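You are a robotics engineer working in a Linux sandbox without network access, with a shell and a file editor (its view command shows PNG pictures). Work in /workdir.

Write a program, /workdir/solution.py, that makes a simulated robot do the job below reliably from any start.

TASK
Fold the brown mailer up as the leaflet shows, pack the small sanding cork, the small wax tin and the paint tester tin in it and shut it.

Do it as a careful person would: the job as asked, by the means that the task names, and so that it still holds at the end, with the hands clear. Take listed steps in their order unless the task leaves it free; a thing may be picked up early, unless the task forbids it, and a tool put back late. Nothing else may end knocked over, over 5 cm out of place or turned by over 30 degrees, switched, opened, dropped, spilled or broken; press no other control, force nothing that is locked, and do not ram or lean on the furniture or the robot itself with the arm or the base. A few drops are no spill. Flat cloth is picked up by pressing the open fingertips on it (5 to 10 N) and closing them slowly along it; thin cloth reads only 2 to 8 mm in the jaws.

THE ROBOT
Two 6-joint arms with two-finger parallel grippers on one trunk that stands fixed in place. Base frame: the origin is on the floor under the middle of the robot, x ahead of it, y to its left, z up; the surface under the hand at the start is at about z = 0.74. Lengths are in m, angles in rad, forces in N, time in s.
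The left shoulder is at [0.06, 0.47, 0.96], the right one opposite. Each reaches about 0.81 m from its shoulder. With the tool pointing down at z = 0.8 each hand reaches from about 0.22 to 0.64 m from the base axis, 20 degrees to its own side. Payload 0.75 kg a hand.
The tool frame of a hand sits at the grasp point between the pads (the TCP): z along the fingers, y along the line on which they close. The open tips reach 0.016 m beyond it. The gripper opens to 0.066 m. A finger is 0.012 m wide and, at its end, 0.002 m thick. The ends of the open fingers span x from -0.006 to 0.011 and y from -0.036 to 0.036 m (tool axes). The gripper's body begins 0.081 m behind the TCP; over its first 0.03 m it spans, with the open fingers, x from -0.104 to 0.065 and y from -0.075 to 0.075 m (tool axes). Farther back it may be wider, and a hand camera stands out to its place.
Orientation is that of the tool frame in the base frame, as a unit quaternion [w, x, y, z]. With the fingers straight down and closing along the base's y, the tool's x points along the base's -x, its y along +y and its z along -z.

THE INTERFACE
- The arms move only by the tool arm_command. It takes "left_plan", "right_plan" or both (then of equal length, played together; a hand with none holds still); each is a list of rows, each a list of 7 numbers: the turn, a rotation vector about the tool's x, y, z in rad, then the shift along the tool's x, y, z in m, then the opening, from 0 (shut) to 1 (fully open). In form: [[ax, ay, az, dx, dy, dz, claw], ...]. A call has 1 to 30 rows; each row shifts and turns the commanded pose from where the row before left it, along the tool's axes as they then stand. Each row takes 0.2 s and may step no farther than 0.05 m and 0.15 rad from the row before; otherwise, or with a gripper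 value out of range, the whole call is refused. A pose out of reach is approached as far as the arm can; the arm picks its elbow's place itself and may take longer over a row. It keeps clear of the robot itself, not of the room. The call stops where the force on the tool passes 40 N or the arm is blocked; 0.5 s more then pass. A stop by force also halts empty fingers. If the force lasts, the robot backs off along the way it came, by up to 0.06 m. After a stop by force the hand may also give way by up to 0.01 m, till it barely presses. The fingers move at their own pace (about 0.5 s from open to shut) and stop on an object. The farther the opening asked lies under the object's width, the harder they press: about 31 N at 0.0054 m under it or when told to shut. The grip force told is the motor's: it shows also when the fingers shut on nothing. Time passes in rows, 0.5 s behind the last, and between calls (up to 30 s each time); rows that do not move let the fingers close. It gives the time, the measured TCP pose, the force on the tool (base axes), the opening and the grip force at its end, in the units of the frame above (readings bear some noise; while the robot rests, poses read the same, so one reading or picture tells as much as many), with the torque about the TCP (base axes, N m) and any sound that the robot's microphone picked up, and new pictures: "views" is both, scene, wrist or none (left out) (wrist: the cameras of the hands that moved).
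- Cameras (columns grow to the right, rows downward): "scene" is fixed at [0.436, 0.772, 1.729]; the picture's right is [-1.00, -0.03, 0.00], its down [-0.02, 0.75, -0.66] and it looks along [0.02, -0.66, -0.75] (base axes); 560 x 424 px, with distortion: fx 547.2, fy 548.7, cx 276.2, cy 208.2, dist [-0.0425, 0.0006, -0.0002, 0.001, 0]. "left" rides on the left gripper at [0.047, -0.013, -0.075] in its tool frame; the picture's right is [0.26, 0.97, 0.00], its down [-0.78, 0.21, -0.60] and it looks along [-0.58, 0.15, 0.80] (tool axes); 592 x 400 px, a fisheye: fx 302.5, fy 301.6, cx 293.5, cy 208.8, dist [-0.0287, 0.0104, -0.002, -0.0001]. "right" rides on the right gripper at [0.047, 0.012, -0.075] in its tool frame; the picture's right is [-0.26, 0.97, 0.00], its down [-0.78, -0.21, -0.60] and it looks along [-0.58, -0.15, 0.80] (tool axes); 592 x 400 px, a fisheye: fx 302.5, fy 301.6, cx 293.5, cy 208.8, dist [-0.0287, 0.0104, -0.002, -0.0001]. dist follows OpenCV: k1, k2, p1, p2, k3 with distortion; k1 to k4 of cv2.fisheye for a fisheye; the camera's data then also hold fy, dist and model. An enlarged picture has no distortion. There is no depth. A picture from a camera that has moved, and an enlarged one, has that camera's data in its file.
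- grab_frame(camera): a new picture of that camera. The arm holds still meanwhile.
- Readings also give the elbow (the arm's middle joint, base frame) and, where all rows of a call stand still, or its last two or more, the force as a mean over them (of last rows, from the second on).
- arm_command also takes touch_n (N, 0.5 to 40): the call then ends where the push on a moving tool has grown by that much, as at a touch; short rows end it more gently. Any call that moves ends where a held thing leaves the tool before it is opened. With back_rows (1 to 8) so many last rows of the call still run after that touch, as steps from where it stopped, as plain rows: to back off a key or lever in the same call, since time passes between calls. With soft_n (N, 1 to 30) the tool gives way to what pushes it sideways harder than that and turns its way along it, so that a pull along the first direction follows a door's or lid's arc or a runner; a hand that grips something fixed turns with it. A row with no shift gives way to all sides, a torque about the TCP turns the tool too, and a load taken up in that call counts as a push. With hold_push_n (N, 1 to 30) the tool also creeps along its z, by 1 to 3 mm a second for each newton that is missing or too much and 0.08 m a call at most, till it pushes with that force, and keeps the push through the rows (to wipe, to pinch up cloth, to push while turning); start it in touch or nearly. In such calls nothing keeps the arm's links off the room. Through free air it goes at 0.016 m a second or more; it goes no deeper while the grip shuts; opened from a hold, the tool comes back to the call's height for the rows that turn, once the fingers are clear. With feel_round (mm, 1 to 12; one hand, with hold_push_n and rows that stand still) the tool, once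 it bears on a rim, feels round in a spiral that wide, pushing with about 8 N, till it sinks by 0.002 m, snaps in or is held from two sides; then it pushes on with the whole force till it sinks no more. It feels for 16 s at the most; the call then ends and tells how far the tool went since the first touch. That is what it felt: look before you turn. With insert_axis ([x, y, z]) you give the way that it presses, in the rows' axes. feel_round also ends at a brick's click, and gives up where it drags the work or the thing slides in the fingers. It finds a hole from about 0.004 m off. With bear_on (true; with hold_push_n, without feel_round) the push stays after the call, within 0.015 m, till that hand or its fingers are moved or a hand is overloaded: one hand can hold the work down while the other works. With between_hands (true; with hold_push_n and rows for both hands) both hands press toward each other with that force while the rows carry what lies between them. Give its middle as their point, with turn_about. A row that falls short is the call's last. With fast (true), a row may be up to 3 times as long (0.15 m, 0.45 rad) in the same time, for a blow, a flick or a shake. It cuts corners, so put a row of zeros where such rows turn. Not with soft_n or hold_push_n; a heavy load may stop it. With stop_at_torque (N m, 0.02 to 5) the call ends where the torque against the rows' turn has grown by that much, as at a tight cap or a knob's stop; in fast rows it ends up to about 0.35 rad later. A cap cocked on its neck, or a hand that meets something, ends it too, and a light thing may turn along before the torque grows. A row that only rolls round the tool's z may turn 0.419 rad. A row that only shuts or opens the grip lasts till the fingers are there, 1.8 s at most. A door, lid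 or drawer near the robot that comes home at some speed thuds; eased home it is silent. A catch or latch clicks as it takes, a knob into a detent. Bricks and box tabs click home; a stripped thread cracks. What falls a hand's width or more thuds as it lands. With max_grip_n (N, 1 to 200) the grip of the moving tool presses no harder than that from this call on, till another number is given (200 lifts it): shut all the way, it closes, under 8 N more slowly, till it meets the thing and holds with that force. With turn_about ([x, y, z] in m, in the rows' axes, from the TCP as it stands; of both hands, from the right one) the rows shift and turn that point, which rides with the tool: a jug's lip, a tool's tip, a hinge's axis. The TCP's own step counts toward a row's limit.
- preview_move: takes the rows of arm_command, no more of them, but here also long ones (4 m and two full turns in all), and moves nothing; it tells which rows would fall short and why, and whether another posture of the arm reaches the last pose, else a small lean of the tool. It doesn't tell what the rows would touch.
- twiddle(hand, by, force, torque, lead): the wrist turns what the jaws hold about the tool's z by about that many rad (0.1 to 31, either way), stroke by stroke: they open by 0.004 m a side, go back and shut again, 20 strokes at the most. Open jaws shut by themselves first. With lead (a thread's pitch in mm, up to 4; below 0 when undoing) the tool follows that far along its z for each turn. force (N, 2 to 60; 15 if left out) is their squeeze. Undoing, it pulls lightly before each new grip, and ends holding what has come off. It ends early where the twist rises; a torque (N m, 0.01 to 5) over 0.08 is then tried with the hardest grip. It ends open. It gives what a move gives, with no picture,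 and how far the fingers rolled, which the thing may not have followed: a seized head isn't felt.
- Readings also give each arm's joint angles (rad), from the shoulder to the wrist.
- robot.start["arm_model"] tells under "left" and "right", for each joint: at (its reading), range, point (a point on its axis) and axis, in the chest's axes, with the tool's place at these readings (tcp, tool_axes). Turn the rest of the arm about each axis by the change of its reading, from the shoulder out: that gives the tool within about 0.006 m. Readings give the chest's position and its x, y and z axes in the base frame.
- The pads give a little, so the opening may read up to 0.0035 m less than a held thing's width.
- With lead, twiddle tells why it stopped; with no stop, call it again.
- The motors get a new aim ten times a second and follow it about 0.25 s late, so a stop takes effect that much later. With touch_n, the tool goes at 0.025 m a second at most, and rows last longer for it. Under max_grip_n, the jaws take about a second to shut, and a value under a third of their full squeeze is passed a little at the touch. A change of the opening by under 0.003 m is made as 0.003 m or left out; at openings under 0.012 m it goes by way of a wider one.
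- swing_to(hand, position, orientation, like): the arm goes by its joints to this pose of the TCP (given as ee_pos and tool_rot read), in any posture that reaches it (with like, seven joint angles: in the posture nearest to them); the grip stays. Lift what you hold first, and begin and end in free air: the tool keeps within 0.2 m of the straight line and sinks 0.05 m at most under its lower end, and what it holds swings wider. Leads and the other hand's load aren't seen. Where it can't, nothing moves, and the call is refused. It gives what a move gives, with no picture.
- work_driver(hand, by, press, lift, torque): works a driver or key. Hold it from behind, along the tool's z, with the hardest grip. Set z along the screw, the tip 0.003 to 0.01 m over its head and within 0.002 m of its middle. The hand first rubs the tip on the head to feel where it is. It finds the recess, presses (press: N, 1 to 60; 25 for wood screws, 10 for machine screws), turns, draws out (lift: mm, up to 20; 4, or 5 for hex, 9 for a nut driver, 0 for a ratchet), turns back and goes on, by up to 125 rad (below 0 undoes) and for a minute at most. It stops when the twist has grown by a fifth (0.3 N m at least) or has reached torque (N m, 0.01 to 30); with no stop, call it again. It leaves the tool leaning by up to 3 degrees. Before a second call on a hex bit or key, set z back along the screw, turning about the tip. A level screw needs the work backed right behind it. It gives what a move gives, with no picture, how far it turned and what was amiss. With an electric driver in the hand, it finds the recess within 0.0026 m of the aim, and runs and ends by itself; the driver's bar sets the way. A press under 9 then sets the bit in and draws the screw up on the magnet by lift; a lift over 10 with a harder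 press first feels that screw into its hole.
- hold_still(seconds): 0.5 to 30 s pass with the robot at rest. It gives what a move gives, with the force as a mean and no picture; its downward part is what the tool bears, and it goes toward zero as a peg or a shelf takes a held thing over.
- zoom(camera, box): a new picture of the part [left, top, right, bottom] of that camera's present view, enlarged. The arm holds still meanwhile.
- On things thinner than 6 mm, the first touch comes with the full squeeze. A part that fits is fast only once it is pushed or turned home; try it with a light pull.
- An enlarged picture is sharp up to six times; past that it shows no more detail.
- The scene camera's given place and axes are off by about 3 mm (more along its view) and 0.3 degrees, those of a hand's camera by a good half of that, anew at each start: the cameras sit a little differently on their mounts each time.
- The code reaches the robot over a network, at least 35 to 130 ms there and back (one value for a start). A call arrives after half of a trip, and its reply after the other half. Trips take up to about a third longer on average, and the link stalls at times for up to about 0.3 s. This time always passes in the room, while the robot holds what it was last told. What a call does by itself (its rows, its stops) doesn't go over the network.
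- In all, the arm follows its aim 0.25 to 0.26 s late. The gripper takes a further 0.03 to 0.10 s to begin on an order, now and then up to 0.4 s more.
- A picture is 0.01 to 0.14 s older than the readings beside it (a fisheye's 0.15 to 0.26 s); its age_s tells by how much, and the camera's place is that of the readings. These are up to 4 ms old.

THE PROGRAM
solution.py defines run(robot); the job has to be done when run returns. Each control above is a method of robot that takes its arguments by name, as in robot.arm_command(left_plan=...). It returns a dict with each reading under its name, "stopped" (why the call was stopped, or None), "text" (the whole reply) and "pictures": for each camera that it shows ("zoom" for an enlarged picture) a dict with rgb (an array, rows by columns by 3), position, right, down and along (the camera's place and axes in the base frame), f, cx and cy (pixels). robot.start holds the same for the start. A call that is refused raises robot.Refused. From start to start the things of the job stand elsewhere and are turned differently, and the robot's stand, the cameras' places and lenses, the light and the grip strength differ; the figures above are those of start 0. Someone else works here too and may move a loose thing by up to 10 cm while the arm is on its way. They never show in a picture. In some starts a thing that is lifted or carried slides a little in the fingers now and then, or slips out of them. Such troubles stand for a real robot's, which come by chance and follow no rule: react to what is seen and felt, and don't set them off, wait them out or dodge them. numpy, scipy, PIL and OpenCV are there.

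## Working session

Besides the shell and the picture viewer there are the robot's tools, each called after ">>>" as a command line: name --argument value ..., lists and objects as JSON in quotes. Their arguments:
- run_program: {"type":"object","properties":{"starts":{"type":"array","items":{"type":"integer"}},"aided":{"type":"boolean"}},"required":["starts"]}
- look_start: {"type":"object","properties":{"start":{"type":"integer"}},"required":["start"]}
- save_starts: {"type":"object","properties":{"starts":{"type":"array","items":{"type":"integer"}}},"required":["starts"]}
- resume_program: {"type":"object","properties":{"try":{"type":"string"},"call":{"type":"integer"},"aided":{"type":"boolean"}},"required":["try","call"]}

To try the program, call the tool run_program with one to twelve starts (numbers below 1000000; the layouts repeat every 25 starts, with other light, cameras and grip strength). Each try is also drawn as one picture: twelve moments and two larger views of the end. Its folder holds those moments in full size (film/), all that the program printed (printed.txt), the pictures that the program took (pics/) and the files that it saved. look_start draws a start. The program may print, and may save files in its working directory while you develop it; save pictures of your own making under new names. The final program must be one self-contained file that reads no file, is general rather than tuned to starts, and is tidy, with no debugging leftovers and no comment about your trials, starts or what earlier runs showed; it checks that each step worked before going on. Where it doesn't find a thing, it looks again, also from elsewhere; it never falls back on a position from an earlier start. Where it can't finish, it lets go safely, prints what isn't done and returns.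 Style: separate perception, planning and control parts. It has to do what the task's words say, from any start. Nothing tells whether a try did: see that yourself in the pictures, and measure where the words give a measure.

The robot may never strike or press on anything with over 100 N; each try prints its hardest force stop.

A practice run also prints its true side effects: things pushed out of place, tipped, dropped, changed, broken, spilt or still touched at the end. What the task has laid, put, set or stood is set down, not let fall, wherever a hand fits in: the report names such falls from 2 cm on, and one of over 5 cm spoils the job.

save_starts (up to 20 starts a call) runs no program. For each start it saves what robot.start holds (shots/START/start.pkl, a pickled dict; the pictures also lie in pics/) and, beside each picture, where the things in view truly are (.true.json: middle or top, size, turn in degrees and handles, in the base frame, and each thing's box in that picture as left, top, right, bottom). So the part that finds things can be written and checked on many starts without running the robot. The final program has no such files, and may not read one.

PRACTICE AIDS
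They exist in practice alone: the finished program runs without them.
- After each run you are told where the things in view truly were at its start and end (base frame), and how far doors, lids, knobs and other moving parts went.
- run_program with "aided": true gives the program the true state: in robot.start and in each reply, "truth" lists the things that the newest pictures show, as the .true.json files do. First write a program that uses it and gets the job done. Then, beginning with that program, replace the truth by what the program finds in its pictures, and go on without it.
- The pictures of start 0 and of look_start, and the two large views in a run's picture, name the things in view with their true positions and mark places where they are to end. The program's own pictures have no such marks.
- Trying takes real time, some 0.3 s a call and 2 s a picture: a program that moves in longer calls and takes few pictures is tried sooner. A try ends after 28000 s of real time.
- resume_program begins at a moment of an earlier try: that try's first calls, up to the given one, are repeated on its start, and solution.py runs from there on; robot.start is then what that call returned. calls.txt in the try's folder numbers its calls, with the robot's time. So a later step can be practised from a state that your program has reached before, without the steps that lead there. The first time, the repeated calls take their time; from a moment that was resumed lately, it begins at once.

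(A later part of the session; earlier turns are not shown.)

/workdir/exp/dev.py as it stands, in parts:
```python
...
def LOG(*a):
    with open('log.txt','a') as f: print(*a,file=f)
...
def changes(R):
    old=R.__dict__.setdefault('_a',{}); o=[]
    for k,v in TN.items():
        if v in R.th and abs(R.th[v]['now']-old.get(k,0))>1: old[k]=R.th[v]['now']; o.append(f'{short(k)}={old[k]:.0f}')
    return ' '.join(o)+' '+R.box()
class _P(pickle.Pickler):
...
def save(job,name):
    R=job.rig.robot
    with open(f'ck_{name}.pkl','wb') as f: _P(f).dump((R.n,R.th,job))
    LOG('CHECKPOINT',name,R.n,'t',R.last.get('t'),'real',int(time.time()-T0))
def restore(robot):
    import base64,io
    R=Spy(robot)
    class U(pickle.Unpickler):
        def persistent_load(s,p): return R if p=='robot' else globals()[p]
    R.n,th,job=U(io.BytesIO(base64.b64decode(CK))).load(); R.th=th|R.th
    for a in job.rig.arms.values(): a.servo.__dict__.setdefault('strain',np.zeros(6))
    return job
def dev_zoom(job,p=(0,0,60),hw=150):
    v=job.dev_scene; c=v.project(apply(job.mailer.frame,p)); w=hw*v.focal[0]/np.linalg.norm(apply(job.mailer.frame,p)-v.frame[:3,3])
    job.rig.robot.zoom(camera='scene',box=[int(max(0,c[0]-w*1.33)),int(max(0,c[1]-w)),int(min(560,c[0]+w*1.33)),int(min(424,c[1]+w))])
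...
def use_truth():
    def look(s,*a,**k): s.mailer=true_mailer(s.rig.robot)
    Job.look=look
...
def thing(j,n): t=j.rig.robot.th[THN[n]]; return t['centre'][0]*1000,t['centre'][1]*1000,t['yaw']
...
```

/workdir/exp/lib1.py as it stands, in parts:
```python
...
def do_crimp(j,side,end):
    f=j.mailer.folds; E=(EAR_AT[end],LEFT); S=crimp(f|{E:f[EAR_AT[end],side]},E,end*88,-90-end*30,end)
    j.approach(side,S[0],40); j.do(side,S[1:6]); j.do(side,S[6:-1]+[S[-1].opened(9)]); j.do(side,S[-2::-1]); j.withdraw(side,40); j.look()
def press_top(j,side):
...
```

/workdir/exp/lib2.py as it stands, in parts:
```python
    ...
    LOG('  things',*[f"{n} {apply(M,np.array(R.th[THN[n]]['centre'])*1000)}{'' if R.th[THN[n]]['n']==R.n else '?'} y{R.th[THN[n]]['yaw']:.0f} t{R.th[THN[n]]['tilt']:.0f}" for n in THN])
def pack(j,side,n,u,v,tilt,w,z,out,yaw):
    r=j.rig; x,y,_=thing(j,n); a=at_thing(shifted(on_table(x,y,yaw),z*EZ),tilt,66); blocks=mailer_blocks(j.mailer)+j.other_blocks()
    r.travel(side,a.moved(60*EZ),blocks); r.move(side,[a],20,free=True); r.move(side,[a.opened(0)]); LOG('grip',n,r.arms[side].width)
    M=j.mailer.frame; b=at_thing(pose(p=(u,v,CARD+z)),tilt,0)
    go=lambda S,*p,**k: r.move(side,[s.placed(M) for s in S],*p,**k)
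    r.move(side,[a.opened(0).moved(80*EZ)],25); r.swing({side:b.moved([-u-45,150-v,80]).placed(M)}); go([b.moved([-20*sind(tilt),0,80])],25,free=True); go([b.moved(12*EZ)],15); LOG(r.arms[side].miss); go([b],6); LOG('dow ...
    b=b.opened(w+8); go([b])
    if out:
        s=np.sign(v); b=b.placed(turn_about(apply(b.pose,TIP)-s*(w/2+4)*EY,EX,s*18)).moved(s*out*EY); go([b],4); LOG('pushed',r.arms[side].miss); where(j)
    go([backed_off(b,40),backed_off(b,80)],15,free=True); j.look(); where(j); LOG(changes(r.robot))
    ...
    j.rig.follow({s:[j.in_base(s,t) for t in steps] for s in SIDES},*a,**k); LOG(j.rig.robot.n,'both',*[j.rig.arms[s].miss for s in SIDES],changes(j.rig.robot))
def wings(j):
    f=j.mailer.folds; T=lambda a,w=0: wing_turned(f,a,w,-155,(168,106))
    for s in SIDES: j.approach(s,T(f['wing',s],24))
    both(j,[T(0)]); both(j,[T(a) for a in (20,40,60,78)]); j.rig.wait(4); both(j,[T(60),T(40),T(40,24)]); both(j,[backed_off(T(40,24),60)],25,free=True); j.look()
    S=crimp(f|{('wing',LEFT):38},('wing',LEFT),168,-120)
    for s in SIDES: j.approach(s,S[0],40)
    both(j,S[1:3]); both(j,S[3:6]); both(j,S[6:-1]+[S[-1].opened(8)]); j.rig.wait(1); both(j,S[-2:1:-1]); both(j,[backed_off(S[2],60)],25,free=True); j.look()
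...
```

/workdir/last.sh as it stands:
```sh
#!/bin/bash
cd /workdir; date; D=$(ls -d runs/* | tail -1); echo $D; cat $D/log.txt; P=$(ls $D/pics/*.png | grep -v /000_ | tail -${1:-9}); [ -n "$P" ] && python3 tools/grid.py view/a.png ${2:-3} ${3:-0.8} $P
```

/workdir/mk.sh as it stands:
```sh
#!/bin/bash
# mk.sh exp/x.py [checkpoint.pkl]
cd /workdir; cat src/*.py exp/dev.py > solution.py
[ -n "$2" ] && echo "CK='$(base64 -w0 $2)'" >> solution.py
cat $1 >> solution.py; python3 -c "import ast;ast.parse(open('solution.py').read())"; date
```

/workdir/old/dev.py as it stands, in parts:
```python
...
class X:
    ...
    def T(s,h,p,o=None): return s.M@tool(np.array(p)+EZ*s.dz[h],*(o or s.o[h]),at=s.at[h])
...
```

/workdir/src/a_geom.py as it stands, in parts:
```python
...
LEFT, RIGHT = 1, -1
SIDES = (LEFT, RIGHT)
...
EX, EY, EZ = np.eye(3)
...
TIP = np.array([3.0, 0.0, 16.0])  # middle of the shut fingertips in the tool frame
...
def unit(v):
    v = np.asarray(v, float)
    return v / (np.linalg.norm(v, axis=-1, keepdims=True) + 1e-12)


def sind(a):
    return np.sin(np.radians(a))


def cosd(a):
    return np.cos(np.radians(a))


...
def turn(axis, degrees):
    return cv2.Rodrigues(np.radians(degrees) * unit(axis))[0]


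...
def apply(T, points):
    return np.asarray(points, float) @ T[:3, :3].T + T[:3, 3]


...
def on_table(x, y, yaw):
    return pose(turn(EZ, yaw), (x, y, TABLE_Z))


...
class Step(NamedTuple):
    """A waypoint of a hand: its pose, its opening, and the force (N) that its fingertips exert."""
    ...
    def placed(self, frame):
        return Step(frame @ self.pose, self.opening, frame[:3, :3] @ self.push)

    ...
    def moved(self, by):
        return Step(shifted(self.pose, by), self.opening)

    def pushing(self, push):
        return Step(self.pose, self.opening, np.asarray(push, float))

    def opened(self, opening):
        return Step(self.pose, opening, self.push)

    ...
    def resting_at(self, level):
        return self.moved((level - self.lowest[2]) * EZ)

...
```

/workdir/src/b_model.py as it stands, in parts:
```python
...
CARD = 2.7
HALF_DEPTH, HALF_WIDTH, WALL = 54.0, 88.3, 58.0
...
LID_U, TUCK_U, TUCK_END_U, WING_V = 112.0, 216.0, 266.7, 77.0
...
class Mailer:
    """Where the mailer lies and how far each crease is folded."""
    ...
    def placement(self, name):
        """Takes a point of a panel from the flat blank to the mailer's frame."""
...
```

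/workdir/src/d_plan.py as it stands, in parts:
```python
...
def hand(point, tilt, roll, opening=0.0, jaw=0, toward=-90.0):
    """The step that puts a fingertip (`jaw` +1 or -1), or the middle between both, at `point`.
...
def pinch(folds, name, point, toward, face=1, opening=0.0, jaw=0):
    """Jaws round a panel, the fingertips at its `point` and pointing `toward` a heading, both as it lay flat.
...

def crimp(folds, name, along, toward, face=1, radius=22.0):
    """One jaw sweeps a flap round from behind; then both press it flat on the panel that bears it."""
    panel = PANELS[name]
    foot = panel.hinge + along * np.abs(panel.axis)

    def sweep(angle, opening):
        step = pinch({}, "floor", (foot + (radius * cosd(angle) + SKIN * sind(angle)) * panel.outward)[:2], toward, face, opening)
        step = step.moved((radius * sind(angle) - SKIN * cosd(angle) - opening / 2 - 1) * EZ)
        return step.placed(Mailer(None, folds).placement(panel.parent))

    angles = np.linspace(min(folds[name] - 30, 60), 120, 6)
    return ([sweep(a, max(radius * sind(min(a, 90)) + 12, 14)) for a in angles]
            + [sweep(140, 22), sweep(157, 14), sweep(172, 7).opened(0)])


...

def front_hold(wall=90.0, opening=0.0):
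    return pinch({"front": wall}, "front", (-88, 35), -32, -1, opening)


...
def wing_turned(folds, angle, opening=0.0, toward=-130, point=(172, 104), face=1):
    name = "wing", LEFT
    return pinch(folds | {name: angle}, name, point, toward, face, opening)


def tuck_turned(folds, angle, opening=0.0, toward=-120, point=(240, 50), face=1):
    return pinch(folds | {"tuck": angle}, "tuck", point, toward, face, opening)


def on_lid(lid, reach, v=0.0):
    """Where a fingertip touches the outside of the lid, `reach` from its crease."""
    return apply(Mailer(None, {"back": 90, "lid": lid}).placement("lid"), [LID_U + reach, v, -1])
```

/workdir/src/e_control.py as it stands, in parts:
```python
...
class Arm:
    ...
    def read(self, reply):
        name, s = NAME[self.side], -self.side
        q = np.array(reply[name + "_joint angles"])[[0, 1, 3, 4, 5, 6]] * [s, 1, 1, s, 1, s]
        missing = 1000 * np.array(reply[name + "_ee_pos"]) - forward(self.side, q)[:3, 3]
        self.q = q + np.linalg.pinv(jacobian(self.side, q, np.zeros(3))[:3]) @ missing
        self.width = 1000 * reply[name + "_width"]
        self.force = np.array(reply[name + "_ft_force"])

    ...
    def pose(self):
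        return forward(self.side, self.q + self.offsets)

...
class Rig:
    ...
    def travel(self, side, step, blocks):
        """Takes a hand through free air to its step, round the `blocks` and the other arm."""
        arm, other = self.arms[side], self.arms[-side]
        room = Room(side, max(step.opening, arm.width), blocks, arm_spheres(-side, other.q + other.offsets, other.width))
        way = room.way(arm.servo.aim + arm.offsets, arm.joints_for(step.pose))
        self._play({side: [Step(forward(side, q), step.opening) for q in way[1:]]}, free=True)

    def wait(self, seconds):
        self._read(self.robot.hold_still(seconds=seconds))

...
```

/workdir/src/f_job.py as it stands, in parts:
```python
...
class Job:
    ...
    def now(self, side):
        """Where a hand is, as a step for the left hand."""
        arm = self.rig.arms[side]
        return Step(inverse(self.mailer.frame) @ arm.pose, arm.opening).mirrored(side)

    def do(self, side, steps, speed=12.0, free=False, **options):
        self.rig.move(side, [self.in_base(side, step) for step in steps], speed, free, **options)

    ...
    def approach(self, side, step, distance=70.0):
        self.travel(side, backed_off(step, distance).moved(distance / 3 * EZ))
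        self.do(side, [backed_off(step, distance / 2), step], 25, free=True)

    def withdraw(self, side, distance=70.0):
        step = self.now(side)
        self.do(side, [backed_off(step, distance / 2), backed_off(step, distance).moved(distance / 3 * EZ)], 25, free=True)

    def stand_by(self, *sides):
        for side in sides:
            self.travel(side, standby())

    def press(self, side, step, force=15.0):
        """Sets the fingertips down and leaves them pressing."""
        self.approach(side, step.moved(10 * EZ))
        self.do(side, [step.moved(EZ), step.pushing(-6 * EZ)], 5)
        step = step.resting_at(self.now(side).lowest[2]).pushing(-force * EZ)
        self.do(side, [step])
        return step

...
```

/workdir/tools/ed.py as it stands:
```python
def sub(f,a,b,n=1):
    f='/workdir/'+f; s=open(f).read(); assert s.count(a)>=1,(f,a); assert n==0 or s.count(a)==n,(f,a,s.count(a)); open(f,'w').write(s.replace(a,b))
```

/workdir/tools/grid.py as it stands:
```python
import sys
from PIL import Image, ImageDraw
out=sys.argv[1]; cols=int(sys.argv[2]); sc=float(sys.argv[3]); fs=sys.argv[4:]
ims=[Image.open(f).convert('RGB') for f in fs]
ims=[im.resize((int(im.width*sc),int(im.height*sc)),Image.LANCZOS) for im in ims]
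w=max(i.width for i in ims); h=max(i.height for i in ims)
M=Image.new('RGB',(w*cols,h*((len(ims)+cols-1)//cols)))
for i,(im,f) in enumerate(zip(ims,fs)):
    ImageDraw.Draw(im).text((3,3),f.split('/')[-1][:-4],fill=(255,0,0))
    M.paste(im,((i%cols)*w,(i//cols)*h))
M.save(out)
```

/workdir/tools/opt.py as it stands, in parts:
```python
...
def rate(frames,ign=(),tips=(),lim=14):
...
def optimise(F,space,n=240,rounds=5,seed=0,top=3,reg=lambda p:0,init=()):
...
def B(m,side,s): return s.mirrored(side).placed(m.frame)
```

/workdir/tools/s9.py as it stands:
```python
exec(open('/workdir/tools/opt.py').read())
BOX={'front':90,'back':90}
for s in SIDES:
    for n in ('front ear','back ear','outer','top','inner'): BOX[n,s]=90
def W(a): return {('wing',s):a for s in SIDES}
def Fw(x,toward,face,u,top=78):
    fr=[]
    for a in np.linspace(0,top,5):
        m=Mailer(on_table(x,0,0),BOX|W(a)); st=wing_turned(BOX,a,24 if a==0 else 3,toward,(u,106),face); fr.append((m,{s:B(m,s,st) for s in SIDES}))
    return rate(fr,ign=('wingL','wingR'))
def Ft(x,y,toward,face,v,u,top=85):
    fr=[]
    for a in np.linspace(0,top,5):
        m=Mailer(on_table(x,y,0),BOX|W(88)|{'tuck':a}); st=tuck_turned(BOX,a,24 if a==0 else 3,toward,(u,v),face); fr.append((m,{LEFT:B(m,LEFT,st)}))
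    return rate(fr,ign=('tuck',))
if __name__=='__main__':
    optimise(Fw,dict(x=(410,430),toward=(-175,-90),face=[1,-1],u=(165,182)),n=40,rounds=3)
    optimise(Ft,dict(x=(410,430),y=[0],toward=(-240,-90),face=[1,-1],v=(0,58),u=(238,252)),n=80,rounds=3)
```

View /workdir/view/a.png

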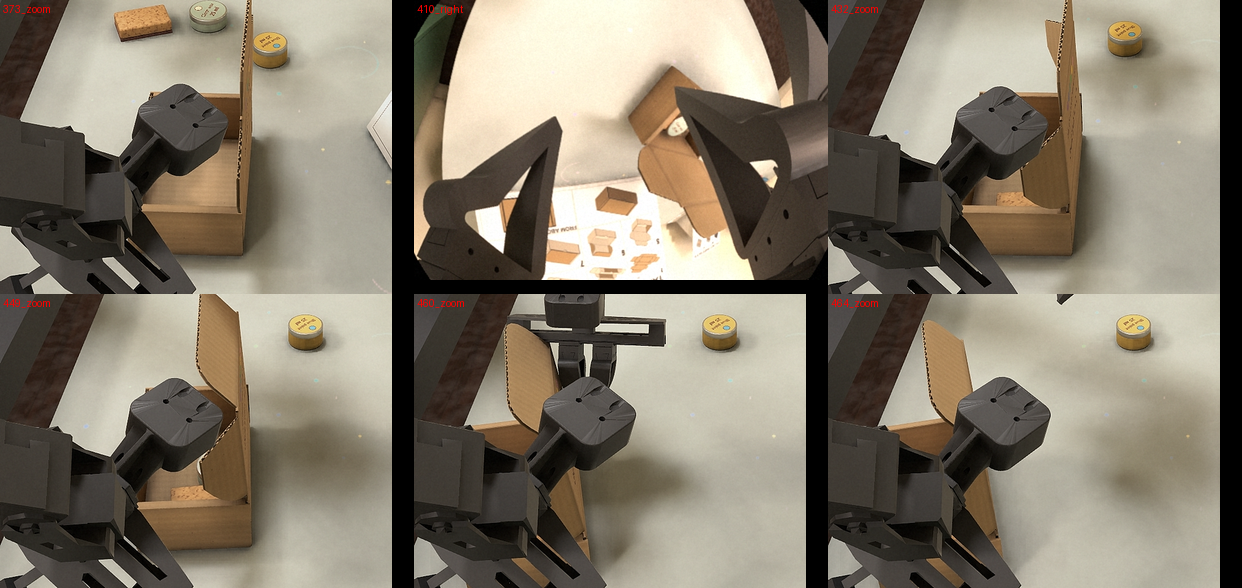

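```bash
cd /workdir && cat >> src/d_plan.py <<'EOF'
def rim_hold(tilt=50.0, u=-10.0, opening=50.0):
    return hand([u, HALF_WIDTH - 4.5, 0], tilt, 0, opening).resting_at(WALL + CARD)


def lid_led(lid, tuck, lean, on_lid=20.0, on_tuck=30.0, v=0.0, face=1):
    """One fingertip on the outside of the lid and one on the tuck flap; the hand leans along their crease."""
    mailer = Mailer(None, {"back": 90, "lid": lid, "tuck": tuck})
    a = apply(mailer.placement("lid"), [TUCK_U - on_lid, v, -0.5])
    b = apply(mailer.placement("tuck"), [TUCK_U + on_tuck, v, -0.5])
    y = face * unit(a - b)
    z = cosd(lean) * np.cross(EY, unit(a - b)) - sind(lean) * EY
    R = np.stack([np.cross(y, z), y, z], 1)
    return Step(pose(R, (a + b) / 2 - R @ (TIP + 5 * face * EX)), np.linalg.norm(a - b))


EOF
cat > tools/s12.py <<'EOF'
exec(open('/workdir/tools/s9.py').read().split("if __name__")[0])
WL=('wing',LEFT)
def H(m,st,**k): return (m,{LEFT:B(m,LEFT,st),RIGHT:B(m,RIGHT,rim_hold(**k))})
def Fw(x,y,toward,face,u,tuck,top=122):
    return rate([H(Mailer(on_table(x,y,0),BOX|{WL:a,'tuck':tuck,('wing',RIGHT):90}),wing_turned(BOX,a,24 if a==0 else 3,toward,(u,106),face)) for a in np.linspace(0,top,6)],ign=('wingL',),tips=('topR','outerR','innerR','front_earR','back_earR'))
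def Ft(x,y,toward,face,v,u,wing,top):
    return rate([H(Mailer(on_table(x,y,0),BOX|{WL:wing,('wing',RIGHT):90,'tuck':a}),tuck_turned(BOX,a,24 if a==0 else 3,toward,(u,v),face)) for a in np.linspace(0,top,6)],ign=('tuck',),tips=('topR','outerR','innerR','front_earR','back_earR'))
def Fl(x,y,l0,l1,v,face):
    return rate([H(Mailer(on_table(x,y,0),BOX|W(90)|{'lid':a,'tuck':t}),lid_led(a,t,np.interp(a,[0,60],[l0,l1]),20,r,v,face)) for a,t,r in ((0,55,25),(20,65,28),(40,90,30),(52,112,30),(64,114,30),(73,108,22))],tips=('lid','tuck','topR','outerR','innerR','front_earR','back_earR'))
if __name__=='__main__':
    for tuck in (0,70): optimise(Fw,dict(x=[425],y=[0],toward=(-175,-90),face=[1,-1],u=(160,180),tuck=[tuck]),n=40,rounds=3,top=2)
    for wing,top in ((0,122),(90,110)): optimise(Ft,dict(x=[425],y=[0],toward=(-160,-70),face=[1,-1],v=(45,60),u=(238,252),wing=[wing],top=[top]),n=60,rounds=3,top=2)
    optimise(Fl,dict(x=[425],y=[0],l0=(40,65),l1=(0,50),v=(0,30),face=[1,-1]),n=60,rounds=3)
EOF
time python3 tools/s12.py
```

```text
24 x=425 y=0 toward=-148 face=1 u=166 tuck=0 [(9.5, 'Lrail/tuck@5'), (9.9, 'Lsing')]
25 x=425 y=0 toward=-148 face=1 u=163 tuck=0 [(9.5, 'Lrail/tuck@5'), (9.6, 'Lsing')]
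1983 x=425 y=0 toward=-116 face=-1 u=161 tuck=70 [(-30.0, 'Lflip'), (0.3, 'Lq46'), (12.9, 'Lrail/tuck@5')]
1984 x=425 y=0 toward=-116 face=-1 u=163 tuck=70 [(-30.0, 'Lflip'), (0.3, 'Lq46'), (11.8, 'Lrail/tuck@5')]
0 x=425 y=0 toward=-107 face=-1 v=51 u=250 wing=0 top=122 []
0 x=425 y=0 toward=-119 face=-1 v=48 u=239 wing=0 top=122 []
1156 x=425 y=0 toward=-92 face=-1 v=45 u=248 wing=90 top=110 [(-20.0, 'Lfing+/wingL@5')]
1267 x=425 y=0 toward=-104 face=-1 v=47 u=249 wing=90 top=110 [(-21.6, 'Lfing+/wingL@5')]
41 x=425 y=0 l0=64 l1=1 v=26 face=1 [(8.2, 'Rtip-/wingR@1'), (8.4, 'Rtip+/wingR@5')]
41 x=425 y=0 l0=62 l1=3 v=11 face=1 [(8.2, 'Rtip-/wingR@1'), (8.4, 'Rtip+/wingR@5')]
41 x=425 y=0 l0=65 l1=1 v=8 face=1 [(8.2, 'Rtip-/wingR@1'), (8.4, 'Rtip+/wingR@5')]
real	0m19.260s
user	0m35.287s
sys	0m0.185s
```

```bash
cd /workdir && cat > tools/s13.py <<'EOF'
exec(open('/workdir/tools/s12.py').read().split("if __name__=='__main__':\n    for tuck")[0])
optimise(Ft,dict(x=[425],y=[0],toward=(-190,-120),face=[1,-1],v=(-20,40),u=(238,252),wing=[90],top=[110]),n=60,rounds=3,top=2)
print(Ft(425,0,-105,-1,57,246,90,95)[:3])
EOF
python3 tools/s13.py
python3 - <<'EOF'
exec(open('/workdir/tools/ed.py').read())
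sub('exp/lib2.py','def pack(j,side,n,u,v,tilt,w,z,out,yaw):','def pack(j,side,n,u,v,tilt,w,z,out,yaw,yaw2=0):',1)
sub('exp/lib2.py','pose(p=(u,v,CARD+z))','pose(turn(EZ,yaw2),(u,v,CARD+z))',1)
s=open('/workdir/exp/lib2.py').read().split('def wings(j)')[0]+'''
def wing(j,side):
    f=j.mailer.folds; e=f['wing',side]; T=lambda a,w=0: wing_turned(f,a,w,-150,(166,106))
    j.approach(side,T(e,24)); j.do(side,[T(e)]); j.do(side,[T(a) for a in np.linspace(e,122,7)]); j.rig.wait(6); j.do(side,[T(100),T(80),T(68),T(68,24)]); j.withdraw(side,60); j.look()
    f=j.mailer.folds; S=crimp(f|{('wing',LEFT):f['wing',side]},('wing',LEFT),168,-120)
    j.approach(side,S[0],40); j.do(side,S[1:3]); j.do(side,S[3:6]); j.do(side,S[6:-1]+[S[-1].opened(7)]); j.rig.wait(1); j.do(side,S[-2::-1]); j.withdraw(side,50); j.look()
def tuck(j,side,top=95):
    f=j.mailer.folds; T=lambda a,w=0: tuck_turned(f,a,w,-105,(246,57),-1)
    j.approach(side,T(f['tuck'],24)); j.do(side,[T(0)]); j.do(side,[T(a) for a in (20,40,60,80,top)]); j.rig.wait(10); j.do(side,[T(75),T(52),T(52,24)]); j.withdraw(side,50); j.look()
def shut(j,side):
    L=lambda a,t,r=30: lid_led(a,t,np.interp(a,[0,60],[62,5]),20,r,10); t=j.mailer.folds['tuck']
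    s=L(0,t-10,25); j.travel(side,s.moved([40,20,30])); j.do(side,[s.moved([10,0,8])],free=True)
    for S in (((0,t-10,25),(20,t+5,28)),((32,78),),((42,95),),((50,112),),((62,115),),((68,112,26),),((73,108,22),)): j.do(side,[L(*s) for s in S],6)
    dev_zoom(j)
    P=lambda a,w: hand(on_lid(a,86,10),5,0,w,1)
    j.do(side,[L(74,60,20),P(76,20),P(80,0)],5)
    for a in (85,90): j.do(side,[P(a,0)],4)
    j.do(side,[P(90,0).pushing(-8*EZ)]*2); j.rig.wait(10); j.do(side,[P(a,0) for a in (85,75,60)],5); j.withdraw(side)
'''
open('/workdir/exp/lib2.py','w').write(s)
EOF
cat exp/lib1.py exp/lib2.py > exp/e33.py; cat >> exp/e33.py <<'EOF'
def run(robot):
    use_truth(); j=restore(robot); j.look(); R=j.rig.robot
    pack(j,LEFT,'paint',-12,28,12,44,2,24,0)
    cy=(thing(j,'cork')[2]+90+90)%180-90
    pack(j,LEFT,'cork',2,-28,16,44,2,24,cy)
    pack(j,LEFT,'wax',22,10,27,50,2,0,-20,-20); j.stand_by(LEFT); save(j,'packed')
    for side in (RIGHT,LEFT):
        j.press(-side,rim_hold(),14); j.look(); wing(j,side)
        if side==RIGHT: j.withdraw(-side); j.stand_by(LEFT,RIGHT); j.look()
    save(j,'wings'); tuck(j,LEFT); dev_zoom(j); save(j,'tuck')
    shut(j,LEFT); j.withdraw(RIGHT); j.stand_by(LEFT); j.rig.wait(20); LOG(changes(R)); dev_zoom(j); save(j,'shut')
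EOF
./mk.sh exp/e33.py runs/050_start19/ck_side2.pkl
```

```text
202 x=425 y=0 toward=-152 face=1 v=-5 u=239 wing=90 top=110 [(0.8, 'Lrail/front@5'), (5.4, 'Lsing'), (9.0, 'Lreach'), (10.7, 'Lcam/wingL@5')]
212 x=425 y=0 toward=-154 face=1 v=-10 u=238 wing=90 top=110 [(0.6, 'Lrail/front@5'), (4.9, 'Lreach'), (8.2, 'Lsing'), (10.4, 'Lcam/wingL@5')]
[(8.2, 'Lfing+/wingL@5'), (13.4, 'Ltip+/wingL@5'), (16.6, 'Rtip-/wingR@0')]
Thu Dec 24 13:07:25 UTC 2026
```

>>> resume_program --try "050_start19" --call 311 --aided true

```text
start 19: the program crashed; ended at 661 s after 25 calls; force stops 0; side effects: none; picture: runs/052_start19/film.png
truly, at the start (base frame, m): brown mailer middle [0.297, -0.059, 0.741], turned -90.0 degrees; small sanding cork middle [0.324, 0.331, 0.749], turned 111.0 degrees; brown mailer inside top [0.301, -0.059, 0.743], turned -90.0 degrees; small wax tin middle [0.401, 0.208, 0.75], turned 74.0 degrees; paint tester tin middle [0.493, 0.274, 0.753], turned -133.0 degrees; brown mailer back wall middle [0.38, -0.059, 0.741], turned to -0.0 degrees (shut 90.0, open 0.0); brown mailer left back ear middle [0.378, 0.05, 0.741], turned to 0.0 degrees (shut 90.0, open 0.0); brown mailer left outer wall middle [0.296, 0.058, 0.741], turned to -0.0 degrees (shut 90.0, open 0.0); brown mailer left wall top middle [0.296, 0.091, 0.741], turned to 0.0 degrees (shut 90.0, open 0.0); brown mailer lid middle [0.461, -0.059, 0.741], turned to -0.0 degrees (shut 90.0, open 0.0); brown mailer left lid wing middle [0.461, 0.04, 0.741], turned to 0.0 degrees (shut 90.0, open 0.0); brown mailer front wall middle [0.214, -0.059, 0.741], turned to -0.0 degrees (shut 90.0, open 0.0); brown mailer left inner wall middle [0.296, 0.123, 0.741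], turned to 0.0 degrees (shut 90.0, open 0.0); brown mailer left front ear middle [0.215, 0.049, 0.741], turned to -0.0 degrees (shut 90.0, open 0.0); brown mailer right back ear middle [0.378, -0.167, 0.741], turned to 0.0 degrees (shut 90.0, open 0.0); brown mailer right outer wall middle [0.297, -0.177, 0.741], turned to -0.0 degrees (shut 90.0, open 0.0)
truly, at the end (base frame, m): brown mailer middle [0.426, 0.034, 0.741], turned -89.0 degrees; small sanding cork middle [0.435, -0.011, 0.752], turned 96.0 degrees; brown mailer inside top [0.43, 0.034, 0.743], turned -89.0 degrees; small wax tin middle [0.408, 0.349, 0.75], turned 74.0 degrees; paint tester tin middle [0.416, 0.08, 0.756], turned -136.0 degrees; brown mailer right lid wing middle [0.483, -0.063, 0.853], turned to 0.0 degrees (shut 90.0, open 0.0); brown mailer right wall top middle [0.428, -0.051, 0.8], turned to 83.5 degrees (shut 90.0, open 0.0); brown mailer right outer wall middle [0.428, -0.055, 0.771], turned to 89.5 degrees (shut 90.0, open 0.0); brown mailer right inner wall middle [0.428, -0.047, 0.772], turned to 95.7 degrees (shut 90.0, open 0.0); brown mailer left lid wing middle [0.479, 0.133, 0.853], turned to 1.2 degrees (shut 90.0, open 0.0); brown mailer left wall top middle [0.425, 0.119, 0.8], turned to 81.1 degrees (shut 90.0, open 0.0); brown mailer left outer wall middle [0.425, 0.122, 0.771], turned to 89.6 degrees (shut 90.0, open 0.0); brown mailer left inner wall middle [0.425, 0.115, 0.772], turned to 98.1 degrees (shut 90.0, open 0.0); gilt ornament middle [0.555, 0.555, 0.746], turned 0.0 degrees; brown mailer tuck flap middle [0.482, 0.035, 0.93], turned to -0.0 degrees (shut 90.0, open 0.0); brown mailer lid middle [0.481, 0.035, 0.852], turned to -0.1 degrees (shut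 90.0, open 0.0)
truly, parts that move: brown mailer back wall turns from 90 (shut) to 0 (open) degrees: -0 at the start, -0 to 89.5 on the way, 89.5 at the end; brown mailer left back ear turns from 90 (shut) to 0 (open) degrees: 0 at the start, 0 to 0 on the way, 0 at the end; brown mailer left outer wall turns from 90 (shut) to 0 (open) degrees: -0 at the start, -0 to 89.6 on the way, 89.6 at the end; brown mailer left wall top turns from 90 (shut) to 0 (open) degrees: 0 at the start, 0 to 81.1 on the way, 81.1 at the end; brown mailer lid turns from 90 (shut) to 0 (open) degrees: -0 at the start, -0.1 to -0 on the way, -0.1 at the end; brown mailer left lid wing turns from 90 (shut) to 0 (open) degrees: 0 at the start, 0 to 1.2 on the way, 1.2 at the end; brown mailer front wall turns from 90 (shut) to 0 (open) degrees: -0 at the start, -0 to 89.3 on the way, 89.3 at the end; brown mailer left inner wall turns from 90 (shut) to 0 (open) degrees: 0 at the start, 0 to 98.1 on the way, 98.1 at the end
Traceback (most recent call last):
  File "solution.py", line 1048, in run
    pack(j,LEFT,'wax',22,10,27,50,2,0,-20,-20); j.stand_by(LEFT); save(j,'packed')
    ~~~~^^^^^^^^^^^^^^^^^^^^^^^^^^^^^^^^^^^^^^
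  File "solution.py", line 1015, in pack
    r.travel(side,a.moved(60*EZ),blocks); r.move(side,[a],20,free=True); r.move(side,[a.opened(0)]); LOG('grip',n,r.arms[side].width)
                                          ~~~~~~^^^^^^^^^^^^^^^^^^^^^^^
  File "solution.py", line 716, in move
    self.follow({side: steps}, speed, free, **options)
    ~~~~~~~~~~~^^^^^^^^^^^^^^^^^^^^^^^^^^^^^^^^^^^^^^^
  File "solution.py", line 729, in follow
    self._play({side: steps[1:] for side, steps in dense.items()}, free, **options)
    ~~~~~~~~~~^^^^^^^^^^^^^^^^^^^^^^^^^^^^^^^^^^^^^^^^^^^^^^^^^^^^^^^^^^^^^^^^^^^^^
  File "solution.py", line 755, in _play
    arm.joints_for(step.pose)
    ~~~~~~~~~~~~~~^^^^^^^^^^^
  File "solution.py", line 684, in joints_for
    raise Trouble(f"the {NAME[self.side]} hand cannot reach {np.round(T[:3, 3])}")
<run_path>.Trouble: the left hand cannot reach [399. 352. 761.]
```

```bash
cd /workdir && ./last.sh 3 3 0.7
```

```text
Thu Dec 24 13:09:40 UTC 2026
runs/052_start19
grip paint 42.4
[ 0.4  1.  -0.3]
down [0.1 1.1 0.4]
  things cork [-97.8 296.8   9. ] y111 t0 wax [-13.5 313.3  10. ] y74 t0 paint [-10.5  28.2  16. ] y-132 t1
pushed [0.3 0.1 0.3]
  things cork [-96.8 296.7   9. ] y111 t0 wax [-12.5 313.3  10. ] y74 t0 paint [-8.2 46.2 16. ] y-137 t0
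  things cork [-96.8 296.7   9. ] y111 t0 wax [-12.5 313.3  10. ] y74 t0 paint [-8.2 46.2 16. ] y-137 t0
front=89 back=90 feL=90 beL=90 oL=90 tL=81 iL=98 wL=1 feR=90 beR=90 oR=90 tR=84 iR=96 box 426 36 741 yaw -89 tilt 0
grip cork 43.0
[ 0.3 -0.8  0.4]
down [ 0.2 -0.3  0.4]
  things cork [  5.5 -29.1  15. ] y91 t1 wax [-12.5 313.3  10. ] y74 t0 paint [-8.2 46.2 16. ] y-137 t0
pushed [1.1 1.  0.1]
  things cork [  8.2 -45.2  12. ] y96 t0 wax [-12.5 315.3  10. ] y74 t0 paint [-9.2 46.2 16. ] y-136 t0
  things cork [  8.2 -45.2  12. ] y96 t0 wax [-12.5 315.3  10. ] y74 t0 paint [-9.2 46.2 16. ] y-136 t0
 box 426 34 741 yaw -89 tilt 0
```

View /workdir/view/a.png

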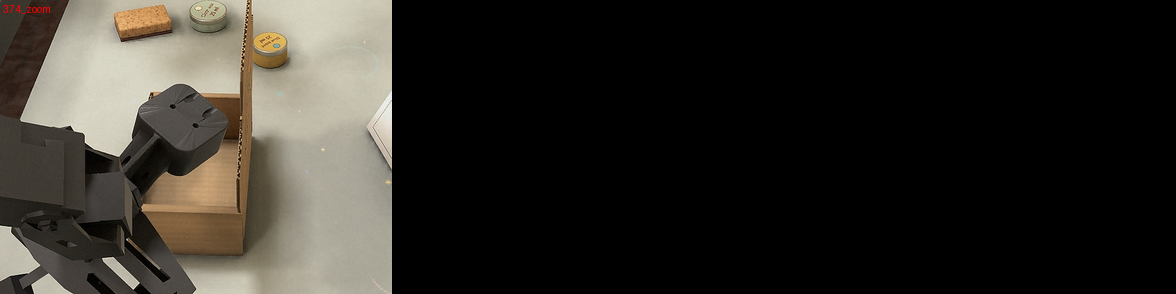

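```bash
cd /workdir && sed -i "s/2,0,-20,-20)/2,0,25,-20)/" exp/e33.py && ./mk.sh exp/e33.py runs/050_start19/ck_side2.pkl
```

```text
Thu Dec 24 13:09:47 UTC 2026
```

>>> resume_program --try "050_start19" --call 311 --aided true

```text
start 19: the program ran to its end; ended at 848 s after 104 calls; force stops 0; side effects: none; picture: runs/053_start19/film.png
truly, at the start (base frame, m): brown mailer middle [0.297, -0.059, 0.741], turned -90.0 degrees; small sanding cork middle [0.324, 0.331, 0.749], turned 111.0 degrees; brown mailer inside top [0.301, -0.059, 0.743], turned -90.0 degrees; small wax tin middle [0.401, 0.208, 0.75], turned 74.0 degrees; paint tester tin middle [0.493, 0.274, 0.753], turned -133.0 degrees; brown mailer back wall middle [0.38, -0.059, 0.741], turned to -0.0 degrees (shut 90.0, open 0.0); brown mailer left back ear middle [0.378, 0.05, 0.741], turned to 0.0 degrees (shut 90.0, open 0.0); brown mailer left outer wall middle [0.296, 0.058, 0.741], turned to -0.0 degrees (shut 90.0, open 0.0); brown mailer left wall top middle [0.296, 0.091, 0.741], turned to 0.0 degrees (shut 90.0, open 0.0); brown mailer lid middle [0.461, -0.059, 0.741], turned to -0.0 degrees (shut 90.0, open 0.0); brown mailer left lid wing middle [0.461, 0.04, 0.741], turned to 0.0 degrees (shut 90.0, open 0.0); brown mailer front wall middle [0.214, -0.059, 0.741], turned to -0.0 degrees (shut 90.0, open 0.0); brown mailer left inner wall middle [0.296, 0.123, 0.741], turned to 0.0 degrees (shut 90.0, open 0.0); brown mailer left front ear middle [0.215, 0.049, 0.741], turned to -0.0 degrees (shut 90.0, open 0.0); brown mailer right back ear middle [0.378, -0.167, 0.741], turned to 0.0 degrees (shut 90.0, open 0.0); brown mailer right outer wall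 middle [0.297, -0.177, 0.741], turned to -0.0 degrees (shut 90.0, open 0.0)
truly, at the end (base frame, m): brown mailer middle [0.456, 0.045, 0.741], turned -71.0 degrees; small sanding cork middle [0.467, 0.0, 0.752], turned 109.0 degrees; brown mailer inside top [0.46, 0.046, 0.743], turned -71.0 degrees; small wax tin middle [0.448, 0.051, 0.753], turned 40.0 degrees; paint tester tin middle [0.413, 0.083, 0.756], turned -114.0 degrees; brown mailer right wall top middle [0.485, -0.035, 0.799], turned to 93.9 degrees (shut 90.0, open 0.0); brown mailer right lid wing middle [0.518, -0.023, 0.853], turned to 69.0 degrees (shut 90.0, open 0.0); brown mailer right outer wall middle [0.486, -0.038, 0.771], turned to 89.5 degrees (shut 90.0, open 0.0); brown mailer right inner wall middle [0.483, -0.032, 0.771], turned to 85.4 degrees (shut 90.0, open 0.0); brown mailer left lid wing middle [0.462, 0.136, 0.853], turned to 71.5 degrees (shut 90.0, open 0.0); brown mailer front wall middle [0.405, 0.027, 0.77], turned to 89.7 degrees (shut 90.0, open 0.0); brown mailer left wall top middle [0.428, 0.125, 0.799], turned to 93.3 degrees (shut 90.0, open 0.0); brown mailer tuck flap middle [0.486, 0.055, 0.898], turned to 104.3 degrees (shut 90.0, open 0.0); brown mailer lid middle [0.508, 0.063, 0.852], turned to -0.9 degrees (shut 90.0, open 0.0); brown mailer left outer wall middle [0.427, 0.129, 0.771], turned to 89.5 degrees (shut 90.0, open 0.0); brown mailer left back ear middle [0.457, 0.135, 0.769], turned to 89.5 degrees (shut 90.0, open 0.0)
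truly, parts that move: brown mailer back wall turns from 90 (shut) to 0 (open) degrees: -0 at the start, -0 to 91.4 on the way, 89.9 at the end; brown mailer left back ear turns from 90 (shut) to 0 (open) degrees: 0 at the start, 0 to 89.5 on the way, 89.5 at the end; brown mailer left outer wall turns from 90 (shut) to 0 (open) degrees: -0 at the start, -0 to 90.4 on the way, 89.5 at the end; brown mailer left wall top turns from 90 (shut) to 0 (open) degrees: 0 at the start, 0 to 95.8 on the way, 93.3 at the end; brown mailer lid turns from 90 (shut) to 0 (open) degrees: -0 at the start, -5 to 27.3 on the way, -0.9 at the end; brown mailer left lid wing turns from 90 (shut) to 0 (open) degrees: 0 at the start, 0 to 130.2 on the way, 71.5 at the end; brown mailer front wall turns from 90 (shut) to 0 (open) degrees: -0 at the start, -0 to 89.8 on the way, 89.7 at the end; brown mailer left inner wall turns from 90 (shut) to 0 (open) degrees: 0 at the start, 0 to 98.2 on the way, 86 at the end
```

```bash
cd /workdir && ./last.sh 3 3 0.7 | tail -n +17
```

```text
  things cork [  6.2 -45.1  12. ] y96 t0 wax [-12.5 314.3  10. ] y74 t0 paint [-10.2  46.2  16. ] y-137 t0
 box 426 35 741 yaw -89 tilt 0
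grip wax 48.4
[0.8 0.6 0.7]
down [0.5 0.3 0.8]
  things cork [  6.2 -45.1  12. ] y96 t0 wax [25.2  8.6 13. ] y30 t0 paint [-10.2  46.2  16. ] y-137 t0
  things cork [  6.2 -45.1  12. ] y96 t0 wax [25.2  8.6 13. ] y30 t0 paint [-11.2  46.2  16. ] y-136 t0
 
CHECKPOINT packed 344 t 670.5 real 67
348 l [-10  84  63] miss [-1.3  5.  -3.8] f [  2.5  -3.4 -10.4] w50  
352 r [ 30  62 114] miss [-1.5 -4.4  1.5] f [-4.3  5.4  1.6] w2 lid=-2 wR=119 
354 r [ 28  88 114] miss [ 1.   0.7 -0.1] f [-0.9  0.5  0.3] w24 lid=-0 wR=70 
359 r [ 53  68 115] miss [3.4 4.2 0.5] f [-0.6 -0.8 -0.3] w34 lid=-2 wR=108 
360 r [ 55  56 115] miss [ 9.9 10.2  0.2] f [-1.2 -2.3 -0.6] w10 lid=-0 wR=125 box 433 38 741 yaw -84 tilt 0
362 r [ 57  95 115] miss [-0.6  0.  -1.3] f [-0.4  0.4 -0.1] w26 lid=2 wR=72 box 430 37 741 yaw -85 tilt 0
368 r [-10  84  75] miss [-1.1 -0.   0.3] f [-0.4  0.6  0.3] w50 wR=75 
369 r [-10  84  65] miss [-1.   2.3 -1.8] f [ 0.7 -0.8 -3.6] w50 wR=72 
370 r [-10  84  63] miss [-1.7  9.9 -9.5] f [ 1.5 -3.  -7.6] w50  
374 l [ 28  62 113] miss [4.4 3.7 3. ] f [-0.8 -0.7  0.8] w2 wL=117 box 440 35 741 yaw -79 tilt 0
376 l [ 26  88 113] miss [-0.6 -0.3 -0.9] f [0.1 0.1 0.6] w24 wL=66 
380 l [ 49  87 115] miss [ 1.7  2.4 -0.3] f [ 0.8 -2.1 -0.8] w33 wL=72 
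381 l [ 49  68 115] miss [ 6.4  5.3 -0.3] f [-0.7 -2.  -0.4] w33 wL=105 box 443 33 742 yaw -81 tilt 0
382 l [ 51  56 115] miss [12.9  9.   0.5] f [-2.2 -2.4 -0.1] w9 wL=130 box 447 31 744 yaw -84 tilt 1
384 l [ 54  96 115] miss [ 0.7 -0.6  0.1] f [-1.4  1.9  2.2] w24 wL=73 box 446 31 741 yaw -84 tilt 0
385 l [ 54 139 157] miss [ 0.  -0.9  0.2] f [-1.5  2.   1. ] w24 back=91 
CHECKPOINT wings 385 t 756.9 real 201
389 l [ 19  57 159] miss [ 0.4 -0.4  0. ] f [-1.3  1.8  0.9] w2 lid=11 tuck=82 box 465 34 742 yaw -85 tilt 1
391 l [ 24  57 181] miss [ 1.  -0.2 -0. ] f [-1.6  1.9  1.1] w24 lid=1 tuck=48 box 455 34 741 yaw -84 tilt 0
CHECKPOINT tuck 393 t None real 246
396 l [ 12   6 156] miss [4.2 1.6 4.5] f [ 0.6 -2.3 -2.1] w44 lid=13 tuck=55 
397 l [ -9   6 138] miss [7.9 0.8 9.9] f [-1.2 -0.9 -2.9] w41 lid=21 tuck=83 box 454 34 743 yaw -85 tilt 1
398 l [-19   5 121] miss [13.5  0.5 18.9] f [  2.   -5.8 -15.5] w39 lid=22 tuck=104 wL=76 
399 l [-24   5 108] miss [18.6  1.2 18.4] f [-3.2  0.2 -0.3] w34 lid=25 tuck=132 tL=87 iL=92 wL=78 tR=90 iR=90 wR=75 box 445 35 741 yaw -84 tilt 0
  call 400 {'stopped': 'stopped in row 4 (left hand): the held thing left the tool; the commanded pose is now the measured one'}
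401 l [-31   5  90] miss [27.1  4.8 31.3] f [-1.2 -6.1 -6.4] w35 lid=27 tuck=145 tL=96 iL=85 wL=75 tR=96 iR=84 wR=72 
402 l [-34   5  83] miss [31.7  4.5 37.4] f [-0.9 -7.4 -9.6] w34  
403 l [-37   5  77] miss [36.3  3.3 42.2] f [-1.1 -7.9 -7.7] w31 tuck=148 wL=73 wR=70 
405 l [-31  10  77] miss [23.6  7.3 20.1] f [  0.5  -5.9 -20.6] w13 lid=9 tuck=172 box 407 34 741 yaw -69 tilt 0
406 l [-32  10  69] miss [24.8  6.5 27.2] f [  0.3  -5.9 -23.4] w13  
407 l [-33  10  62] miss [26.7  4.9 33.9] f [  1.6  -8.1 -29.1] w12 lid=10 tR=94 
408 l [-33  10  62] miss [26.6  4.5 33. ] f [  0.2  -6.3 -33.9] w13  
410 l [-20  10 104] miss [11.3  4.1  8.1] f [-1.9  0.5 -7.2] w12 lid=-2 tL=94 box 412 36 752 yaw -71 tilt 9
411 l [-10  22 205] miss [-0.8 -0.6  6.3] f [-0.9  1.8 -3. ] w8 lid=-5 box 394 46 852 yaw -80 tilt 5
412 r [-50 142 101] miss [ 2.6 -0.8  9.2] f [ 2.7 -2.9 -6.3] w50  
  call 413 {'heard': 'thud'}
  SOUND 413 heard: thud
lid=-1 tuck=104 iL=86 wL=72 wR=69 box 456 45 741 yaw -71 tilt 0
CHECKPOINT shut 415 t None real 357
```

View /workdir/view/a.png

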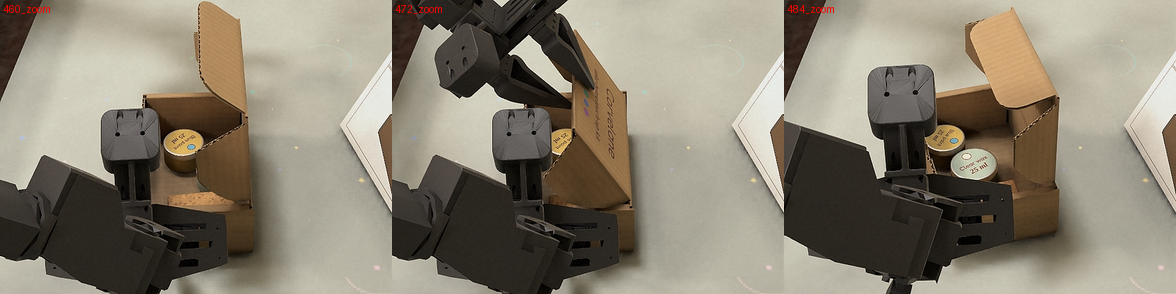

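```bash
cd /workdir && python3 - <<'EOF'
exec(open('/workdir/tools/ed.py').read())
sub('src/d_plan.py','def crimp(folds, name, along, toward, face=1, radius=22.0):','def crimp(folds, name, along, toward, face=1, radius=22.0, force=0.0):',1)
sub('src/d_plan.py','''        return step.placed(Mailer(None, folds).placement(panel.parent))
''','''        push = force * np.clip((angle - folds[name]) / 50, 0, 1) * -panel.outward
        return step.pushing(push).placed(Mailer(None, folds).placement(panel.parent))
''',1)
sub('src/d_plan.py','''            + [sweep(140, 22), sweep(157, 14), sweep(172, 7).opened(0)])''','''            + [sweep(140, radius * 0.64 + 8), sweep(157, radius * 0.39 + 5.5), sweep(172, radius * 0.14 + 4).opened(0)])''',1)
sub('src/d_plan.py','return hand([u, HALF_WIDTH - 4.5, 0], tilt, 0, opening)','return hand([u, HALF_WIDTH - 4.5 - 5.5 * cosd(tilt), 0], tilt, 0, opening)',1)
sub('src/d_plan.py','''def front_hold(wall=90.0, opening=0.0):
    return pinch({"front": wall}, "front", (-88, 35), -32, -1, opening)''','''def front_hold(wall=90.0, opening=0.0, v=35, toward=-32, face=-1):
    return pinch({"front": wall}, "front", (-88, v), toward, face, opening)''',1)
EOF
cat > tools/s14.py <<'EOF'
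exec(open('/workdir/tools/s9.py').read().split("if __name__")[0])
WL=('wing',LEFT)
def F(x,y,v,toward,face):
    h=front_hold(90,3,v,toward,face)
    H=lambda f,st: (lambda m:(m,{LEFT:B(m,LEFT,st),RIGHT:B(m,RIGHT,h)}))(Mailer(on_table(x,y,0),BOX|{('wing',RIGHT):90}|f))
    S=crimp(BOX|W(70),WL,170,-120,1,34)
    return sorted(rate([H({WL:a},wing_turned(BOX,a,3,-150,(166,106))) for a in (0,60,90,122)],ign=('wingL','front'))+rate([H({WL:90,'tuck':a},tuck_turned(BOX,a,3,-105,(246,57),-1)) for a in (0,50,92)],ign=('tuck','front'))
      +rate([H({WL:a},s.opened(max(s.opening,9))) for a,s in zip((70,70,90,120,157,168),[S[i] for i in (0,1,3,5,7,8)])],ign=('wingL','front','lid')))
print(F(425,0,35,-32,-1)[:6])
optimise(F,dict(x=[425],y=(-30,30),v=(20,45),toward=(-60,-25),face=[1,-1]),n=40,rounds=3)
EOF
python3 tools/s14.py
```

```text
[(-13.7, 'Lrail/Rd405@2'), (-13.2, 'Lbody/Rd405@3'), (-12.2, 'Lcam/Rd405@3'), (-8.6, 'Rrail/wingR@0'), (-8.6, 'Rrail/wingR@0'), (-8.6, 'Rrail/wingR@0')]
312 x=425 y=-1 v=35 toward=-43 face=-1 [(3.2, 'Lbody/Rd405@3'), (4.0, 'Rrail/wingR@0'), (4.0, 'Rrail/wingR@0'), (4.0, 'Rrail/wingR@0')]
327 x=425 y=-7 v=33 toward=-43 face=-1 [(2.3, 'Lbody/Rd405@3'), (2.3, 'Rrail/wingR@0'), (2.3, 'Rrail/wingR@0'), (2.3, 'Rrail/wingR@0')]
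332 x=425 y=-12 v=35 toward=-42 face=-1 [(1.9, 'Lbody/Rd405@3'), (2.6, 'Rrail/wingR@0'), (2.6, 'Rrail/wingR@0'), (2.6, 'Rrail/wingR@0')]
```

```bash
cd /workdir && cat >> src/d_plan.py <<'EOF'
def wall_hold(opening=0.0, u=-5, toward=-50, face=-1):
    """A grip on a finished side wall."""
    name = "outer", LEFT
    return pinch({name: 90}, name, (u, HALF_WIDTH + 30), toward, face, opening).moved(-3.4 * EY)


EOF
sed -i 's/h=front_hold(90,3,v,toward,face)/h=wall_hold(10,v,toward,face)/; s/,.front.)/,*IG)/g; s/.front.,.lid./"lid",*IG/' tools/s14.py && head -n -2 tools/s14.py > t && mv t tools/s14.py && cat >> tools/s14.py <<'EOF'
IG=('topR','outerR','innerR','front_earR','back_earR')
print(F(425,0,-5,-50,-1)[:5]);print(F(425,0,-5,-50,1)[:5])
optimise(F,dict(x=[425],y=(-30,30),v=(-30,0),toward=(-65,-25),face=[1,-1]),n=40,rounds=3)
EOF
python3 tools/s14.py
```

```text
[(-36.0, 'Rfing-/front@0'), (-36.0, 'Rfing-/front@0'), (-36.0, 'Rfing-/front@0'), (6.8, 'Lrail/tuck@3'), (10.6, 'Lfing+/wingL@2')]
[(2.2, 'Rd405/tuck@1'), (6.8, 'Lrail/tuck@3'), (7.2, 'Rfing+/front@0'), (7.2, 'Rfing+/front@0'), (7.2, 'Rfing+/front@0')]
175 x=425 y=-11 v=-13 toward=-63 face=-1 [(5.5, 'Rcam/wingR@0'), (5.5, 'Rcam/wingR@0'), (5.5, 'Rcam/wingR@0'), (5.9, 'Lcam/Rrail@3')]
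185 x=425 y=-16 v=-11 toward=-62 face=-1 [(5.5, 'Rcam/wingR@0'), (5.5, 'Rcam/wingR@0'), (5.5, 'Rcam/wingR@0'), (6.2, 'Lcam/Rrail@3')]
185 x=425 y=28 v=-3 toward=-49 face=1 [(2.6, 'Rd405/tuck@1'), (6.8, 'Lrail/tuck@3'), (7.2, 'Rfing+/front@0'), (7.2, 'Rfing+/front@0')]
```

```bash
cd /workdir && python3 - <<'EOF'
exec(open('/workdir/tools/ed.py').read())
sub('exp/lib2.py',"('wing',LEFT),168,-120)","('wing',LEFT),170,-120,1,34,2.5)",1)
sub('exp/lib2.py',"S[-1].opened(7)","S[-1].opened(9)",1)
sub('exp/lib2.py',"j.do(side,S[-2::-1])","j.do(side,[s.pushing([0,0,0]) for s in S[-2::-1]])",1)
EOF
cat exp/lib1.py exp/lib2.py > exp/e34.py; cat >> exp/e34.py <<'EOF'
def run(robot):
    use_truth(); j=restore(robot); j.look(); R=j.rig.robot
    for side in (RIGHT,LEFT):
        j.press(-side,rim_hold(),16); LOG('hold',j.now(-side).lowest); j.look(); wing(j,side)
        if side==RIGHT: j.withdraw(-side); j.stand_by(LEFT,RIGHT); j.look()
    save(j,'wings'); tuck(j,LEFT); dev_zoom(j); save(j,'tuck')
    if min(j.mailer.folds['wing',s] for s in SIDES)<80: return
    shut(j,LEFT); j.withdraw(RIGHT); j.stand_by(LEFT); j.rig.wait(20); LOG(changes(R)); dev_zoom(j); save(j,'shut')
EOF
./mk.sh exp/e34.py runs/053_start19/ck_packed.pkl
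```

```text
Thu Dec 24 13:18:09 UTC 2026
```

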